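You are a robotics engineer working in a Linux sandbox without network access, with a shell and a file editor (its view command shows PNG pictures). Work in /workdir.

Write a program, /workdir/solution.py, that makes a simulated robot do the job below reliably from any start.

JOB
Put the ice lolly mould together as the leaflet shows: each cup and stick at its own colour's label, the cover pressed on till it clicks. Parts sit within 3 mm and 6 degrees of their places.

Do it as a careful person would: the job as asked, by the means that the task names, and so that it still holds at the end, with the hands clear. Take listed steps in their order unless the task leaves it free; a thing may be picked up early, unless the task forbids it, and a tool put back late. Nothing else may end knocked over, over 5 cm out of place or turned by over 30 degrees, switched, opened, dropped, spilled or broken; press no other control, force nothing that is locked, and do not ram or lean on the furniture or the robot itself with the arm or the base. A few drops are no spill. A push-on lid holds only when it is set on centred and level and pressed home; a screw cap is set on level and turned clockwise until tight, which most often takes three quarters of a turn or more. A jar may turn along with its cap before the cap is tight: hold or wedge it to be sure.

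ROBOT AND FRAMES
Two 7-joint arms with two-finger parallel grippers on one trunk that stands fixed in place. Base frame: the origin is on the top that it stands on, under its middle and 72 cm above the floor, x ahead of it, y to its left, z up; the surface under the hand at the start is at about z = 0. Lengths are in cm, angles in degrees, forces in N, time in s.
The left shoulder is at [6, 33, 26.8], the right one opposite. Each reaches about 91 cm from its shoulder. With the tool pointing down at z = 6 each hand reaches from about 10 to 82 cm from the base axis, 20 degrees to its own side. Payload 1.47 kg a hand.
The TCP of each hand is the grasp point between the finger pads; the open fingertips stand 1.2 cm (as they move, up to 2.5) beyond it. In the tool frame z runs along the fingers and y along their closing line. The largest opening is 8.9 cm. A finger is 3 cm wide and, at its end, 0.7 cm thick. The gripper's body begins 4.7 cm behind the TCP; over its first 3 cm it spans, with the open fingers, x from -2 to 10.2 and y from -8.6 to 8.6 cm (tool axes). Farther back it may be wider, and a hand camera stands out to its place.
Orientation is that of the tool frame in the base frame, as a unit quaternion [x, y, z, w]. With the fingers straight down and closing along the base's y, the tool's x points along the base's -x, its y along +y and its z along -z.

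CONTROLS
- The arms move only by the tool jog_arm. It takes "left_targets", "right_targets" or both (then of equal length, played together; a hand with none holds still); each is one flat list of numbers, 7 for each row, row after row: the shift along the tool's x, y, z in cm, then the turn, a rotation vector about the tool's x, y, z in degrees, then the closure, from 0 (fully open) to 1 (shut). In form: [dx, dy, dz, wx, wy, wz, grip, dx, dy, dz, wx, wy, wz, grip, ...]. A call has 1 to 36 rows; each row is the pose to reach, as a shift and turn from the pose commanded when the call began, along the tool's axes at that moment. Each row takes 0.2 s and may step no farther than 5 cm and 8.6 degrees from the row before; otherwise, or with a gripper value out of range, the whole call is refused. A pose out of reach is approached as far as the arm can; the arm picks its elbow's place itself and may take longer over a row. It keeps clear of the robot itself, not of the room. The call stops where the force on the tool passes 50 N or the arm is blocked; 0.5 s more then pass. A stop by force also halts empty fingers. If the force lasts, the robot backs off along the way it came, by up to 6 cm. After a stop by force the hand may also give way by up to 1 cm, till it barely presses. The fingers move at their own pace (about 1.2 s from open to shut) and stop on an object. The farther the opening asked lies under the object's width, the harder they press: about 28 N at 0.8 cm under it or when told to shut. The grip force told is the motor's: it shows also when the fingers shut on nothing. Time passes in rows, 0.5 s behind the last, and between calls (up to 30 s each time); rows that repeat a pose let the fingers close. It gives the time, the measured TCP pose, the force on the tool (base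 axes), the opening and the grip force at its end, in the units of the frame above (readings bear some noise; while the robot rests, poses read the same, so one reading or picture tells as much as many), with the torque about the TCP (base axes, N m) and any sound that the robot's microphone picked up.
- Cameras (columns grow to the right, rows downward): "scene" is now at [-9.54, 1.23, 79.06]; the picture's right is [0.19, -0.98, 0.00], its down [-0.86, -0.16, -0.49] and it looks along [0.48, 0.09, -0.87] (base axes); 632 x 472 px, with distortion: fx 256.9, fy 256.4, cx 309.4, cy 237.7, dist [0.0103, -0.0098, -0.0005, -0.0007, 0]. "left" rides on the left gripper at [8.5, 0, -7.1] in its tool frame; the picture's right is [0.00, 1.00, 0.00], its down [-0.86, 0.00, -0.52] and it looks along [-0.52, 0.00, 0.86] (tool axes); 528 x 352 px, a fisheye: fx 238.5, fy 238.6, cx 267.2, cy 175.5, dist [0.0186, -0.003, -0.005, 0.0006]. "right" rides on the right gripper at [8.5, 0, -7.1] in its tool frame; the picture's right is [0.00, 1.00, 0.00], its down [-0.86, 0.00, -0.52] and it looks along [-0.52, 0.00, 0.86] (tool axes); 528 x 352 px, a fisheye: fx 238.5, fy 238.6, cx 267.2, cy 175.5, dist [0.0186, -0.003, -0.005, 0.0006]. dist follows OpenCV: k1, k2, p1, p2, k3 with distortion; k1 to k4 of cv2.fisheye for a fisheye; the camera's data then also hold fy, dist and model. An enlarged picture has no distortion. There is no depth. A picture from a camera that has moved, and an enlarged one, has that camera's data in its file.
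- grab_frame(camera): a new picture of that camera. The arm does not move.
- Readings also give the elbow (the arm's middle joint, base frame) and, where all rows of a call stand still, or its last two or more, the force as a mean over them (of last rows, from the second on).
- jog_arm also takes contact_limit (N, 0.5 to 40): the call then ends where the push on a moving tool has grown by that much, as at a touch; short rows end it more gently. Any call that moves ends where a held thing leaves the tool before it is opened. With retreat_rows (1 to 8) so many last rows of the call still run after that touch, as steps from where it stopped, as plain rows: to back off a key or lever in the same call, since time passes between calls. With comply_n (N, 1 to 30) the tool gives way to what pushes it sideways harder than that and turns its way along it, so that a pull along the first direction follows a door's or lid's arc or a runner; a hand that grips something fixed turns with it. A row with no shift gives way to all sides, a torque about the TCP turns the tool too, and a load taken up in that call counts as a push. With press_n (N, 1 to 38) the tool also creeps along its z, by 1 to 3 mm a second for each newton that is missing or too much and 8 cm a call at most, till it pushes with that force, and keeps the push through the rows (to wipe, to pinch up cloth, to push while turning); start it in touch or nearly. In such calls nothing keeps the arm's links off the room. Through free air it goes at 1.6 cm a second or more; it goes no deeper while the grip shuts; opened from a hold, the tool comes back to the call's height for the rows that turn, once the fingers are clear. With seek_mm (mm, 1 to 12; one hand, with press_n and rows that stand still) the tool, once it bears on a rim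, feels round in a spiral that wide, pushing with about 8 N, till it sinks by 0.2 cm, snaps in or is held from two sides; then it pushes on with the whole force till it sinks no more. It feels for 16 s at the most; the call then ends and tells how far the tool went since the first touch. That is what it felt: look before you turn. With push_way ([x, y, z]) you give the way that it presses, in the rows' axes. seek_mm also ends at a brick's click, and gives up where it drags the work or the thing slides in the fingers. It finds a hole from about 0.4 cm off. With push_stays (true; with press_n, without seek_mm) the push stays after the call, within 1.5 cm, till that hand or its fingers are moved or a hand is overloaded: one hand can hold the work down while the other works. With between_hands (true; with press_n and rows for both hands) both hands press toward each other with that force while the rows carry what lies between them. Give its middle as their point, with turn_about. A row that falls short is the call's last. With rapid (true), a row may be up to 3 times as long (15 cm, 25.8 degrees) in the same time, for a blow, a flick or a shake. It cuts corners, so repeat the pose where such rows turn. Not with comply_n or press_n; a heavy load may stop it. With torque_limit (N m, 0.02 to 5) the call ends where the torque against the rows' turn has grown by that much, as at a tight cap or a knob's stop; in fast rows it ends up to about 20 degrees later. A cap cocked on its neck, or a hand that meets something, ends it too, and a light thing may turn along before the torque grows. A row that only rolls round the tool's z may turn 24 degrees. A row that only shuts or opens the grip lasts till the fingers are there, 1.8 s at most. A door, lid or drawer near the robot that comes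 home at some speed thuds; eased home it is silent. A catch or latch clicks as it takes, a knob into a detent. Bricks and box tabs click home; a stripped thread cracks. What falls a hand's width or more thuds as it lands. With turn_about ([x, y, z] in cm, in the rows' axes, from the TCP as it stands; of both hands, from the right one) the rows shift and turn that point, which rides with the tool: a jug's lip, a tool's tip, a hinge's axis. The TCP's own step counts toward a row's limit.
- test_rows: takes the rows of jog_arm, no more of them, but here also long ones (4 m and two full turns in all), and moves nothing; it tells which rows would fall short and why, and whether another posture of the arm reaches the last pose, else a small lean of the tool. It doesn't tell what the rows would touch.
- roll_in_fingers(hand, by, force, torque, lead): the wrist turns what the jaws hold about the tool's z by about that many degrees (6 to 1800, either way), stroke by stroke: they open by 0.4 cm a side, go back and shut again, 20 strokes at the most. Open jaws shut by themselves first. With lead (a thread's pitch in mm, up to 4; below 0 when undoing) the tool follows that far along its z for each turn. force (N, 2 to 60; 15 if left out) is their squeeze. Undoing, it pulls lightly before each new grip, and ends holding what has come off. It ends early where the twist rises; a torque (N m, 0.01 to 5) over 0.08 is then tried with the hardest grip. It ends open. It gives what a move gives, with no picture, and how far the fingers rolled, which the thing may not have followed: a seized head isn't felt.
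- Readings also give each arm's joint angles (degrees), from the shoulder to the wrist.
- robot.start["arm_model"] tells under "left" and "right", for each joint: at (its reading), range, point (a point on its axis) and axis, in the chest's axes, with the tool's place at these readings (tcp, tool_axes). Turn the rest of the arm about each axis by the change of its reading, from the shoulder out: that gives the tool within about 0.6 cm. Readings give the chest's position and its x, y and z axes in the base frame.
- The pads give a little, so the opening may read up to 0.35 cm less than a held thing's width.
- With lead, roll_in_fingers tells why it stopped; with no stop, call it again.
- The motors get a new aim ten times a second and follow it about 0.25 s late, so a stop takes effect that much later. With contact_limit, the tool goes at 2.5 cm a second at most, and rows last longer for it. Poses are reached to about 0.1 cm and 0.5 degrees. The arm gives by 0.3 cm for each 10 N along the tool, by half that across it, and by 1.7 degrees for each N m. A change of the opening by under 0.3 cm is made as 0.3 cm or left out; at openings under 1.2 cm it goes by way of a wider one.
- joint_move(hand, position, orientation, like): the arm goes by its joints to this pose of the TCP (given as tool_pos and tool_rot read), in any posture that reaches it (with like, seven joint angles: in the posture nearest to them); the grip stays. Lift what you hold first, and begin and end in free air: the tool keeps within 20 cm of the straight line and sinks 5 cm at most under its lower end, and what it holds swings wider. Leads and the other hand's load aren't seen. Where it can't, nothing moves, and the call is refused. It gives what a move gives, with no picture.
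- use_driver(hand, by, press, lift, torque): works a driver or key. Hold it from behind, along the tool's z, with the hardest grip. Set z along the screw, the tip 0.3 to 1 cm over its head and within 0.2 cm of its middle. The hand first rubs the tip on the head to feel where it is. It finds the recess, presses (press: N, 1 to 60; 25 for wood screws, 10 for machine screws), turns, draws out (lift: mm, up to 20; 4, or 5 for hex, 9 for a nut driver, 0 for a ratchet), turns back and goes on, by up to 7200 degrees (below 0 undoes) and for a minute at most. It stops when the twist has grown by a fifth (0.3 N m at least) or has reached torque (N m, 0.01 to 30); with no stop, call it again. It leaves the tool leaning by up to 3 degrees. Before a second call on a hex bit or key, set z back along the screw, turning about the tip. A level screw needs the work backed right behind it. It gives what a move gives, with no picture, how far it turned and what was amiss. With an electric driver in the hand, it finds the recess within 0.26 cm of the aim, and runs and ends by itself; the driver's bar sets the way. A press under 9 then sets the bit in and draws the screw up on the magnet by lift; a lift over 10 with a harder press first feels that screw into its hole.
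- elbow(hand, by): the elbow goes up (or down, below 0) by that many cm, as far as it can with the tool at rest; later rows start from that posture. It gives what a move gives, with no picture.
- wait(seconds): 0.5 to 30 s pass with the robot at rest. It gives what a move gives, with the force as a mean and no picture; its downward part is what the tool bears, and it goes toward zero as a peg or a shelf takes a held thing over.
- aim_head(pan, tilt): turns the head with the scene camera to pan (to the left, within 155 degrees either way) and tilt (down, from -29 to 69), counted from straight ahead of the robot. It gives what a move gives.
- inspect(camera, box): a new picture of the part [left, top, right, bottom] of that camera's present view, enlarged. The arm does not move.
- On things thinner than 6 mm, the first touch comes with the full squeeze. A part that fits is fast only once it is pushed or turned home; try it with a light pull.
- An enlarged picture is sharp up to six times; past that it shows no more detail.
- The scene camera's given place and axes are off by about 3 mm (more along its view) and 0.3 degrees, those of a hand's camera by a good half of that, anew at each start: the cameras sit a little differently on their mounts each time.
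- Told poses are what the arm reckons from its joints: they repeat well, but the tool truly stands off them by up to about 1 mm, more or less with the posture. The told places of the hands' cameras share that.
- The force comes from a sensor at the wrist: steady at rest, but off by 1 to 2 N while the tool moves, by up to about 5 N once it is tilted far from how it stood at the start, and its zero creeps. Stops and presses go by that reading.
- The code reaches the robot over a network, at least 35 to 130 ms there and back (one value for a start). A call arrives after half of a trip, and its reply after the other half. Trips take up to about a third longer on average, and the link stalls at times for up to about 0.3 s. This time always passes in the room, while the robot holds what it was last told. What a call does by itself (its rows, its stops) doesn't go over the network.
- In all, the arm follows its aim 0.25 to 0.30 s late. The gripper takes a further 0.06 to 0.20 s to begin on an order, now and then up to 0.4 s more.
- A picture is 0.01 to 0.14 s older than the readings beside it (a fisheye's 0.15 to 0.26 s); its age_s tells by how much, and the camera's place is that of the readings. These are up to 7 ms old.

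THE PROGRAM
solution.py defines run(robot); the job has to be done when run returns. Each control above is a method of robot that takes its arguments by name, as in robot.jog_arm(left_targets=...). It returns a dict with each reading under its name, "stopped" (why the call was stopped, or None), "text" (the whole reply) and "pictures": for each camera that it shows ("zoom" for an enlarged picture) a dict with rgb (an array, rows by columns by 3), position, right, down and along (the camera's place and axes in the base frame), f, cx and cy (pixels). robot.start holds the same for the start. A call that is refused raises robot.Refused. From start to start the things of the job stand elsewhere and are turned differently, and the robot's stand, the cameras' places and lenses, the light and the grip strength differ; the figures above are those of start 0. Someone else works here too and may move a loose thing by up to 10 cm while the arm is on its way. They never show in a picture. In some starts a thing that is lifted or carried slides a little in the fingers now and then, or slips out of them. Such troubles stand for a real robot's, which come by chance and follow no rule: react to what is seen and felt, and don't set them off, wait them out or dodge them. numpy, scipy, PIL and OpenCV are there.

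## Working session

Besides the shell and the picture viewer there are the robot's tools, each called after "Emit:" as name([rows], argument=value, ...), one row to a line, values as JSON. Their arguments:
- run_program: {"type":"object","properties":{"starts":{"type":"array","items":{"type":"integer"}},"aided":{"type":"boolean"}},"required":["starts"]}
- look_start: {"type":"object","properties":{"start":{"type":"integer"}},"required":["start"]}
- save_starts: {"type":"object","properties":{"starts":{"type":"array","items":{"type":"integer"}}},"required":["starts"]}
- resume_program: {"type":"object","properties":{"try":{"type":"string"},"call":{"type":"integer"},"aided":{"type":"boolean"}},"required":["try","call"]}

Start 0 reads:
time_s: 0.0
left_tool_pos: [37.26, 11.98, 33.35]
left_tool_rot: [0.0, 1.0, -0.001, 0.0]
left_wrist_force: [0.0, 0.0, 0.0]
left_torque: [0.0, 0.0, 0.0]
left_grip_width: 8.9
left_gripper_force: 0.1
left_joint angles: [60.9, -21.7, -22.0, 119.4, -8.0, 80.9, -138.4]
left_elbow: [4.72, 39.51, 55.8]
right_tool_pos: [39.15, -24.57, 30.07]
right_tool_rot: [-0.001, 1.0, 0.0, 0.001]
right_wrist_force: [0.0, 0.0, 0.0]
right_torque: [0.0, 0.0, 0.0]
right_grip_width: 8.9
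right_gripper_force: 0.0
right_joint angles: [19.4, -26.9, -4.1, 130.5, -2.0, 76.2, -163.9]
right_elbow: [-1.98, -36.2, 55.3]
chest position: [0.01, -0.01, 26.82]
chest axes: [[1.0, -0.0004, 0.0], [0.0004, 1.0, 0.0], [0.0, 0.0, 1.0]]
head pan, tilt: [10.7, 60.8]
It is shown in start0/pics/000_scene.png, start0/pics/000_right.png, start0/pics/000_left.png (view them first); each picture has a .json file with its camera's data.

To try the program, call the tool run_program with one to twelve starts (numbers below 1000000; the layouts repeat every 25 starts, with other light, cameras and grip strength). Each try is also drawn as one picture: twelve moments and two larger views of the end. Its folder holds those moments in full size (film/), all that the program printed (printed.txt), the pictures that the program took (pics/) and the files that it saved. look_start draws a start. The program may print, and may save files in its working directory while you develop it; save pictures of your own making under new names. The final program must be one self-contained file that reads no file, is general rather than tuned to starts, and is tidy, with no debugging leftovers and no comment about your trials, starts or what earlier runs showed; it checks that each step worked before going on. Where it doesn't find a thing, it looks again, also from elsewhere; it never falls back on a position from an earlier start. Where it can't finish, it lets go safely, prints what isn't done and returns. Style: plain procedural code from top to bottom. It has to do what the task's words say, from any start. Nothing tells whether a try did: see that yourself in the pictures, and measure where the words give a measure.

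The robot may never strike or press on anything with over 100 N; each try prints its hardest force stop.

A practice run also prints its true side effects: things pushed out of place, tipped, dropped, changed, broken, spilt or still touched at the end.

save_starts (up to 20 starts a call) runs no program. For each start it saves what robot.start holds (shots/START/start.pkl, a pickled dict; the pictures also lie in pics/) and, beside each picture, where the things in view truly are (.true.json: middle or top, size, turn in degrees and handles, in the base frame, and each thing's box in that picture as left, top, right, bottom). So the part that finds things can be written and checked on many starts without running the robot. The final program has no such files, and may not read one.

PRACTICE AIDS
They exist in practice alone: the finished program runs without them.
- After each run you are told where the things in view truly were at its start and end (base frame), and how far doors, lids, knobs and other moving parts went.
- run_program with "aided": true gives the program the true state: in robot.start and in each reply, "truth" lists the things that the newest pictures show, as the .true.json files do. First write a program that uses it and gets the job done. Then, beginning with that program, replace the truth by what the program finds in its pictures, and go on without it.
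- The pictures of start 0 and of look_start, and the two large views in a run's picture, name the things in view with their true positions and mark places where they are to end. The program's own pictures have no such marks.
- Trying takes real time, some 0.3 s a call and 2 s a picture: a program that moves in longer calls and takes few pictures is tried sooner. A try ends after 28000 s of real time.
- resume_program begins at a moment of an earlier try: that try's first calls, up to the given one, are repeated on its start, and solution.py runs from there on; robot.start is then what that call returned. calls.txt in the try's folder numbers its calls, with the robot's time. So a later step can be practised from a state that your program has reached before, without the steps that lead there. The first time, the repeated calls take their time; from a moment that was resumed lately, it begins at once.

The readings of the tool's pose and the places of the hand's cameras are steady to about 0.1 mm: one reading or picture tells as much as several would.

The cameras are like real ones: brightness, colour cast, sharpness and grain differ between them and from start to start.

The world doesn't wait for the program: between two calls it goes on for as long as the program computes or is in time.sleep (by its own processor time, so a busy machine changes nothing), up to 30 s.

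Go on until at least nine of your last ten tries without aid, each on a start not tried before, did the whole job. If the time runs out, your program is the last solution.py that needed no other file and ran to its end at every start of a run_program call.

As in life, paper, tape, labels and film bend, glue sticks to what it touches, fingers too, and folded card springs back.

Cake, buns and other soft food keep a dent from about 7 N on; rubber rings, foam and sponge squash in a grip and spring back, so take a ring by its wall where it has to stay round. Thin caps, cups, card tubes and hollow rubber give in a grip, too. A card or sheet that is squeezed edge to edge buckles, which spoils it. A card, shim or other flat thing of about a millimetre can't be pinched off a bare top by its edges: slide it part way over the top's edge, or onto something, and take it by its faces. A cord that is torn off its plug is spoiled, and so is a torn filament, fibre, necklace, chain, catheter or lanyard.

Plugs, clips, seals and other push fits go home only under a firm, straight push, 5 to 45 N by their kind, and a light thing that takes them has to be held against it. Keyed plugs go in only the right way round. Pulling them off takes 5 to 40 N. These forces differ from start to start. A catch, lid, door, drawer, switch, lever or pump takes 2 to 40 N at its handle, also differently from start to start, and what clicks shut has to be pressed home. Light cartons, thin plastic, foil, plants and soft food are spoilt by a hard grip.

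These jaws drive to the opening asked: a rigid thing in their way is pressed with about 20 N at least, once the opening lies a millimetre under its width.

```bash
cd /workdir; ls -laR . | head -50; for f in start0/pics/*.json; do echo $f; cat $f; echo; done; nproc; free -g; python3 -V; pip list 2>/dev/null
```

```text
.:
total 16
drwxr-xr-x  4 agent agent 4096 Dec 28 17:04 .
drwxr-xr-x 22 root  root  4096 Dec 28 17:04 ..
drwxr-xr-x  2 agent agent 4096 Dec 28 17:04 pics
drwxr-xr-x  3 agent agent 4096 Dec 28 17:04 start0

./pics:
total 8
drwxr-xr-x 2 agent agent 4096 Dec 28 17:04 .
drwxr-xr-x 4 agent agent 4096 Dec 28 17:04 ..

./start0:
total 12
drwxr-xr-x 3 agent agent 4096 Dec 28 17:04 .
drwxr-xr-x 4 agent agent 4096 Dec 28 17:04 ..
drwxr-xr-x 2 agent agent 4096 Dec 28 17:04 pics

./start0/pics:
total 884
drwxr-xr-x 2 agent agent   4096 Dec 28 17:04 .
drwxr-xr-x 3 agent agent   4096 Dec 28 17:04 ..
-rw-r--r-- 1 agent agent    268 Jan  1  1970 000_left.json
-rw-r--r-- 1 agent agent 250423 Jan  1  1970 000_left.png
-rw-r--r-- 1 agent agent    268 Jan  1  1970 000_right.json
-rw-r--r-- 1 agent agent 255432 Jan  1  1970 000_right.png
-rw-r--r-- 1 agent agent    273 Jan  1  1970 000_scene.json
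-rw-r--r-- 1 agent agent 372015 Jan  1  1970 000_scene.png
start0/pics/000_left.json
{"position": [28.84, 12.02, 40.41], "right": [0.0017, 1.0, 0.0001], "down": [0.8557, -0.0015, 0.5175], "along": [0.5175, -0.0008, -0.8557], "f": 238.5, "cx": 267.2, "cy": 175.5, "fy": 238.6, "dist": [0.0186, -0.003, -0.005, 0.0006], "model": "fisheye", "age_s": 0.218}
start0/pics/000_right.json
{"position": [30.67, -24.46, 37.08], "right": [-0.0002, 1.0, 0.0001], "down": [0.8547, 0.0001, 0.5192], "along": [0.5192, 0.0002, -0.8547], "f": 238.5, "cx": 267.2, "cy": 175.5, "fy": 238.6, "dist": [0.0186, -0.003, -0.005, 0.0006], "model": "fisheye", "age_s": 0.175}
start0/pics/000_scene.json
{"position": [-9.54, 1.23, 79.06], "right": [0.1854, -0.9827, 0.0], "down": [-0.8579, -0.1619, -0.4877], "along": [0.4793, 0.0904, -0.873], "f": 256.9, "cx": 309.4, "cy": 237.7, "fy": 256.4, "dist": [0.0103, -0.0098, -0.0005, -0.0007, 0], "model": "radial", "age_s": 0.018}
2
               total        used        free      shared  buff/cache   available
Mem:               3           0           3           0           0           3
Swap:              0           0           0
Python 3.13.15
```

View /workdir/start0/pics/000_scene.png

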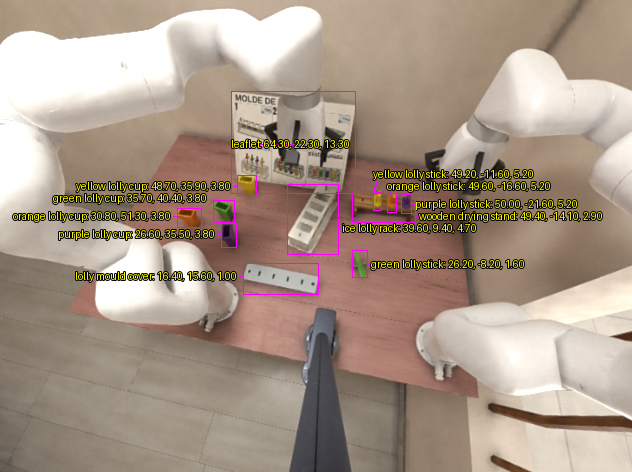

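View /workdir/start0/pics/000_right.png

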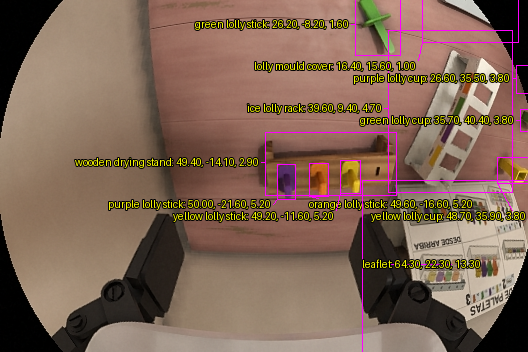

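View /workdir/start0/pics/000_left.png

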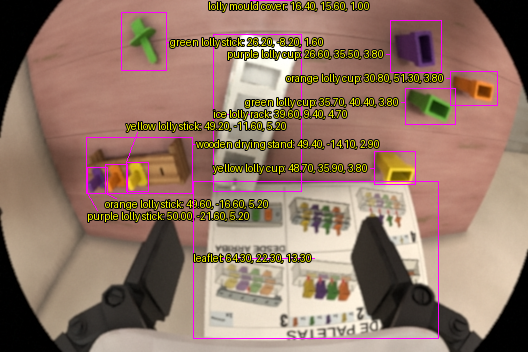

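Emit:
save_starts(starts=[0,1,2,3,4,5,6,7,8,9,10,11,12])

```text
shots/0: start.pkl, pics/000_scene.true.json, pics/000_right.true.json, pics/000_left.true.json
shots/1: start.pkl, pics/000_scene.true.json, pics/000_right.true.json, pics/000_left.true.json
shots/2: start.pkl, pics/000_scene.true.json, pics/000_right.true.json, pics/000_left.true.json
shots/3: start.pkl, pics/000_scene.true.json, pics/000_right.true.json, pics/000_left.true.json
shots/4: start.pkl, pics/000_scene.true.json, pics/000_right.true.json, pics/000_left.true.json
shots/5: start.pkl, pics/000_scene.true.json, pics/000_right.true.json, pics/000_left.true.json
shots/6: start.pkl, pics/000_scene.true.json, pics/000_right.true.json, pics/000_left.true.json
shots/7: start.pkl, pics/000_scene.true.json, pics/000_right.true.json, pics/000_left.true.json
shots/8: start.pkl, pics/000_scene.true.json, pics/000_right.true.json, pics/000_left.true.json
shots/9: start.pkl, pics/000_scene.true.json, pics/000_right.true.json, pics/000_left.true.json
shots/10: start.pkl, pics/000_scene.true.json, pics/000_right.true.json, pics/000_left.true.json
shots/11: start.pkl, pics/000_scene.true.json, pics/000_right.true.json, pics/000_left.true.json
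shots/12: start.pkl, pics/000_scene.true.json, pics/000_right.true.json, pics/000_left.true.json
```

Emit:
look_start(start=1)

```text
time_s: 0.0
left_tool_pos: [38.61, 6.62, 34.06]
left_tool_rot: [0.0, 1.0, 0.0, 0.0]
left_wrist_force: [0.0, 0.0, 0.0]
left_torque: [0.0, 0.0, 0.0]
left_grip_width: 8.88
left_gripper_force: 0.0
left_joint angles: [40.0, -11.6, -0.9, 110.8, -0.2, 80.8, -140.9]
left_elbow: [5.49, 33.5, 56.62]
right_tool_pos: [45.99, -30.06, 26.64]
right_tool_rot: [0.0, 1.0, 0.0, 0.0]
right_wrist_force: [0.0, 0.0, 0.0]
right_torque: [0.0, 0.0, 0.0]
right_grip_width: 8.88
right_gripper_force: 0.2
right_joint angles: [43.5, -17.9, -35.0, 125.4, -10.8, 69.8, -166.5]
right_elbow: [4.51, -38.6, 56.0]
chest position: [0.02, -0.01, 26.8]
chest axes: [[1.0, -0.0004, 0.0], [0.0004, 1.0, 0.0], [0.0, 0.0, 1.0]]
head pan, tilt: [10.4, 61.8]
pictures: runs/002_start1/pics/000_scene.png, runs/002_start1/pics/000_right.png, runs/002_start1/pics/000_left.png
```

```bash
cd /workdir; ls -R shots/0; cat shots/0/pics/000_scene.true.json; echo; cat shots/1/pics/000_scene.true.json; python3 -c "
import pickle
d=pickle.load(open('shots/0/start.pkl','rb'))
for k,v in d.items():
    if k!='pictures': print(k,':',v)
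for k,v in d['pictures'].items():
    print(k,{a:(b if a!='rgb' else b.shape) for a,b in v.items()})
import numpy,scipy,cv2,PIL
print(numpy.__version__,scipy.__version__,cv2.__version__,PIL.__version__)
"
```

```text
shots/0:
pics
start.pkl

shots/0/pics:
000_left.json
000_left.png
000_left.true.json
000_right.json
000_right.png
000_right.true.json
000_scene.json
000_scene.png
000_scene.true.json
{"time_s": 0.0, "things": [{"name": "ice lolly rack", "centre": [39.6, 9.4, 4.7], "size": [24.0, 9.6, 9.4], "yaw": -15.0, "tilt": 0, "foot_top_z": [0.0, 9.4], "box": [287, 184, 338, 254]}, {"name": "orange lolly cup", "centre": [30.8, 51.3, 3.8], "size": [3.3, 5.5, 7.6], "yaw": 3.0, "tilt": 0, "foot_top_z": [0.0, 7.6], "box": [177, 208, 201, 227]}, {"name": "orange lolly stick", "centre": [49.6, -16.6, 5.2], "size": [2.8, 4.8, 9.2], "yaw": -85.0, "tilt": 0, "foot_top_z": [0.6, 9.8], "box": [387, 193, 396, 212]}, {"name": "green lolly cup", "centre": [35.7, 40.4, 3.8], "size": [3.3, 5.5, 7.6], "yaw": 168.0, "tilt": 0, "foot_top_z": [0.0, 7.6], "box": [213, 200, 234, 222]}, {"name": "green lolly stick", "centre": [26.2, -8.2, 1.6], "size": [2.8, 4.8, 9.2], "yaw": 28.0, "tilt": 104, "foot_top_z": [-0.9, 4.1], "box": [352, 250, 367, 277]}, {"name": "purple lolly cup", "centre": [26.6, 35.5, 3.8], "size": [3.3, 5.5, 7.6], "yaw": 107.0, "tilt": 0, "foot_top_z": [0.0, 7.6], "box": [221, 223, 236, 247]}, {"name": "purple lolly stick", "centre": [50.0, -21.6, 5.2], "size": [2.8, 4.8, 9.2], "yaw": -85.0, "tilt": 0, "foot_top_z": [0.6, 9.8], "box": [401, 194, 411, 213]}, {"name": "yellow lolly cup", "centre": [48.7, 35.9, 3.8], "size": [3.3, 5.5, 7.6], "yaw": 180.0, "tilt": 0, "foot_top_z": [0.0, 7.6], "box": [237, 175, 256, 195]}, {"name": "yellow lolly stick", "centre": [49.2, -11.6, 5.2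], "size": [2.8, 4.8, 9.2], "yaw": -85.0, "tilt": 0, "foot_top_z": [0.6, 9.8], "box": [373, 192, 381, 210]}, {"name": "lolly mould cover", "centre": [16.4, 15.6, 1.0], "size": [23.4, 5.6, 1.9], "yaw": 89.0, "tilt": 0, "foot_top_z": [0.0, 1.9], "box": [243, 263, 318, 294]}, {"name": "wooden drying stand", "centre": [49.4, -14.1, 2.9], "size": [21.0, 8.0, 5.8], "yaw": -85.0, "tilt": 0, "foot_top_z": [0.0, 5.8], "box": [352, 193, 415, 222]}, {"name": "leaflet", "centre": [64.3, 22.3, 13.3], "size": [42.0, 19.3, 26.5], "yaw": -89.0, "tilt": 0, "foot_top_z": [0.0, 26.5], "box": [231, 91, 355, 193]}]}
{"time_s": 0.0, "things": [{"name": "ice lolly rack", "centre": [38.1, 9.7, 4.7], "size": [24.0, 9.6, 9.4], "yaw": 87.0, "tilt": 0, "foot_top_z": [0.0, 9.4], "box": [265, 190, 355, 242]}, {"name": "orange lolly cup", "centre": [35.3, 41.9, 3.8], "size": [3.3, 5.5, 7.6], "yaw": 11.0, "tilt": 0, "foot_top_z": [0.0, 7.6], "box": [184, 192, 210, 214]}, {"name": "orange lolly stick", "centre": [37.5, -18.1, 5.2], "size": [2.8, 4.8, 9.2], "yaw": -83.0, "tilt": 0, "foot_top_z": [0.6, 9.8], "box": [405, 216, 418, 235]}, {"name": "green lolly cup", "centre": [43.6, 28.3, 3.8], "size": [3.3, 5.5, 7.6], "yaw": 158.0, "tilt": 0, "foot_top_z": [0.0, 7.6], "box": [239, 174, 261, 201]}, {"name": "green lolly stick", "centre": [36.2, -8.1, 5.2], "size": [2.8, 4.8, 9.2], "yaw": -83.0, "tilt": 0, "foot_top_z": [0.6, 9.8], "box": [368, 214, 379, 234]}, {"name": "purple lolly cup", "centre": [26.0, 26.4, 3.8], "size": [3.3, 5.5, 7.6], "yaw": -37.0, "tilt": 0, "foot_top_z": [0.0, 7.6], "box": [228, 224, 252, 254]}, {"name": "purple lolly stick", "centre": [50.5, -33.7, 1.6], "size": [2.8, 4.8, 9.2], "yaw": 53.0, "tilt": 104, "foot_top_z": [-0.9, 4.1], "box": [450, 194, 475, 219]}, {"name": "yellow lolly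 cup", "centre": [39.4, 52.9, 3.8], "size": [3.3, 5.5, 7.6], "yaw": -43.0, "tilt": 0, "foot_top_z": [0.0, 7.6], "box": [154, 172, 179, 201]}, {"name": "yellow lolly stick", "centre": [36.8, -13.1, 5.2], "size": [2.8, 4.8, 9.2], "yaw": -83.0, "tilt": 0, "foot_top_z": [0.6, 9.8], "box": [387, 215, 398, 234]}, {"name": "lolly mould cover", "centre": [19.7, 9.5, 1.0], "size": [23.4, 5.6, 1.9], "yaw": 110.0, "tilt": 0, "foot_top_z": [0.0, 1.9], "box": [253, 260, 343, 293]}, {"name": "wooden drying stand", "centre": [37.2, -15.6, 2.9], "size": [21.0, 8.0, 5.8], "yaw": -83.0, "tilt": 0, "foot_top_z": [0.0, 5.8], "box": [359, 215, 442, 251]}, {"name": "leaflet", "centre": [62.3, 11.4, 13.3], "size": [42.0, 19.3, 26.5], "yaw": -91.0, "tilt": 0, "foot_top_z": [0.0, 26.5], "box": [248, 64, 404, 191]}]}stopped : None
text : time_s: 0.0
left_tool_pos: [37.26, 11.98, 33.35]
left_tool_rot: [0.0, 1.0, -0.001, 0.0]
left_wrist_force: [0.0, 0.0, 0.0]
left_torque: [0.0, 0.0, 0.0]
left_grip_width: 8.9
left_gripper_force: 0.1
left_joint angles: [60.9, -21.7, -22.0, 119.4, -8.0, 80.9, -138.4]
left_elbow: [4.72, 39.51, 55.8]
right_tool_pos: [39.15, -24.57, 30.07]
right_tool_rot: [-0.001, 1.0, 0.0, 0.001]
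right_wrist_force: [0.0, 0.0, 0.0]
right_torque: [0.0, 0.0, 0.0]
right_grip_width: 8.9
right_gripper_force: 0.0
right_joint angles: [19.4, -26.9, -4.1, 130.5, -2.0, 76.2, -163.9]
right_elbow: [-1.98, -36.2, 55.3]
chest position: [0.01, -0.01, 26.82]
chest axes: [[1.0, -0.0004, 0.0], [0.0004, 1.0, 0.0], [0.0, 0.0, 1.0]]
head pan, tilt: [10.7, 60.8]
time_s : 0.0
left_tool_pos : [37.26, 11.98, 33.35]
left_tool_rot : [0.0, 1.0, -0.001, 0.0]
left_wrist_force : [0.0, 0.0, 0.0]
left_torque : [0.0, 0.0, 0.0]
left_grip_width : 8.9
left_gripper_force : 0.1
left_joint angles : [60.9, -21.7, -22.0, 119.4, -8.0, 80.9, -138.4]
left_elbow : [4.72, 39.51, 55.8]
right_tool_pos : [39.15, -24.57, 30.07]
right_tool_rot : [-0.001, 1.0, 0.0, 0.001]
right_wrist_force : [0.0, 0.0, 0.0]
right_torque : [0.0, 0.0, 0.0]
right_grip_width : 8.9
right_gripper_force : 0.0
right_joint angles : [19.4, -26.9, -4.1, 130.5, -2.0, 76.2, -163.9]
right_elbow : [-1.98, -36.2, 55.3]
chest position : [0.01, -0.01, 26.82]
chest axes : [[1.0, -0.0004, 0.0], [0.0004, 1.0, 0.0], [0.0, 0.0, 1.0]]
head pan, tilt : [10.7, 60.8]
arm_model : {'left': {'at': [60.9, -21.73, -22.04, 119.39, -8.03, 80.95, -138.43], 'range': [[-175.0, 175.0], [-116.0, 118.0], [-175.0, 175.0], [-3.0, 181.0], [-175.0, 175.0], [-95.0, 178.0], [-175.0, 175.0]], 'point': [[6.0, 33.0, 0.0], [6.0, 33.0, 0.0], [0.72, 42.48, 27.22], [4.64, 39.49, 29.02], [31.57, 17.06, 31.23], [31.57, 17.06, 31.23], [37.26, 12.01, 21.53]], 'axis': [[0.0, 0.0, -1.0], [0.8738, 0.4863, 0.0], [0.1801, -0.3236, -0.9289], [0.6405, 0.7553, -0.139], [-0.7389, 0.6554, 0.1568], [0.6635, 0.7482, -0.001], [0.0003, 0.0011, 1.0]], 'slides': [False, False, False, False, False, False, False], 'tcp': [37.25, 11.99, 6.55], 'tool_axes': [[-1.0, -0.0001, 0.0003], [-0.0001, 1.0, -0.0011],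 [-0.0003, -0.0011, -1.0]]}, 'right': {'at': [19.38, -26.88, -4.08, 130.52, -1.98, 76.21, -163.9], 'range': [[-175.0, 175.0], [-116.0, 118.0], [-175.0, 175.0], [-3.0, 181.0], [-175.0, 175.0], [-95.0, 178.0], [-175.0, 175.0]], 'point': [[6.0, -33.0, 0.0], [6.0, -33.0, 0.0], [-6.5, -37.4, 26.14], [-1.97, -36.2, 28.5], [31.82, -26.66, 27.93], [31.82, -26.66, 27.93], [39.14, -24.54, 18.24]], 'axis': [[0.0, 0.0, 1.0], [-0.3318, 0.9433, 0.0], [-0.4266, -0.15, 0.8919], [-0.2711, 0.962, 0.0322], [0.9331, 0.2709, -0.2366], [-0.2791, 0.9603, -0.0014], [0.0022, -0.0009, -1.0]], 'slides': [False, False, False, False, False, False, False], 'tcp': [39.17, -24.56, 3.26], 'tool_axes': [[-1.0, -0.0019, -0.0022], [-0.0019, 1.0, -0.0009], [0.0022, -0.0009, -1.0]]}}
scene {'position': array([-9.54,  1.23, 79.06]), 'right': array([ 0.1854, -0.9827,  0.    ]), 'down': array([-0.8579, -0.1619, -0.4877]), 'along': array([ 0.4793,  0.0904, -0.873 ]), 'f': 256.9, 'cx': 309.4, 'cy': 237.7, 'fy': 256.4, 'dist': array([ 0.0103, -0.0098, -0.0005, -0.0007,  0.    ]), 'model': 'radial', 'age_s': 0.018, 'rgb': (472, 632, 3)}
right {'position': array([ 30.67, -24.46,  37.08]), 'right': array([-2.e-04,  1.e+00,  1.e-04]), 'down': array([8.547e-01, 1.000e-04, 5.192e-01]), 'along': array([ 5.192e-01,  2.000e-04, -8.547e-01]), 'f': 238.5, 'cx': 267.2, 'cy': 175.5, 'fy': 238.6, 'dist': array([ 0.0186, -0.003 , -0.005 ,  0.0006]), 'model': 'fisheye', 'age_s': 0.175, 'rgb': (352, 528, 3)}
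left {'position': array([28.84, 12.02, 40.41]), 'right': array([1.7e-03, 1.0e+00, 1.0e-04]), 'down': array([ 0.8557, -0.0015,  0.5175]), 'along': array([ 5.175e-01, -8.000e-04, -8.557e-01]), 'f': 238.5, 'cx': 267.2, 'cy': 175.5, 'fy': 238.6, 'dist': array([ 0.0186, -0.003 , -0.005 ,  0.0006]), 'model': 'fisheye', 'age_s': 0.218, 'rgb': (352, 528, 3)}
2.3.5 1.16.1 4.12.0 12.3.0
```

View /workdir/runs/002_start1/pics/000_scene.png

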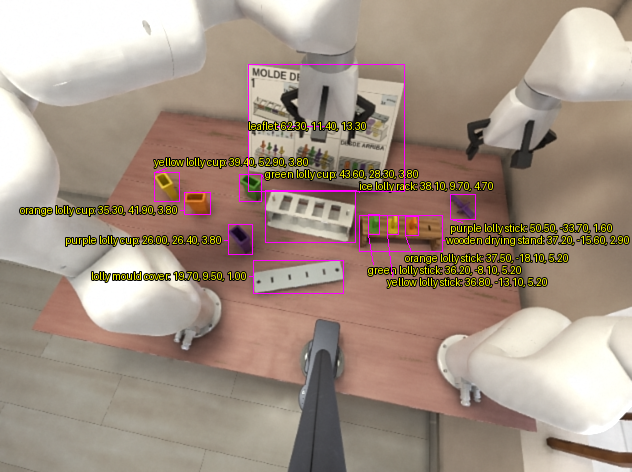

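Emit:
save_starts(starts=[13,14,15,16,17,18,19,20,21,22,23,24])

```text
shots/13: start.pkl, pics/000_scene.true.json, pics/000_right.true.json, pics/000_left.true.json
shots/14: start.pkl, pics/000_scene.true.json, pics/000_right.true.json, pics/000_left.true.json
shots/15: start.pkl, pics/000_scene.true.json, pics/000_right.true.json, pics/000_left.true.json
shots/16: start.pkl, pics/000_scene.true.json, pics/000_right.true.json, pics/000_left.true.json
shots/17: start.pkl, pics/000_scene.true.json, pics/000_right.true.json, pics/000_left.true.json
shots/18: start.pkl, pics/000_scene.true.json, pics/000_right.true.json, pics/000_left.true.json
shots/19: start.pkl, pics/000_scene.true.json, pics/000_right.true.json, pics/000_left.true.json
shots/20: start.pkl, pics/000_scene.true.json, pics/000_right.true.json, pics/000_left.true.json
shots/21: start.pkl, pics/000_scene.true.json, pics/000_right.true.json, pics/000_left.true.json
shots/22: start.pkl, pics/000_scene.true.json, pics/000_right.true.json, pics/000_left.true.json
shots/23: start.pkl, pics/000_scene.true.json, pics/000_right.true.json, pics/000_left.true.json
shots/24: start.pkl, pics/000_scene.true.json, pics/000_right.true.json, pics/000_left.true.json
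```

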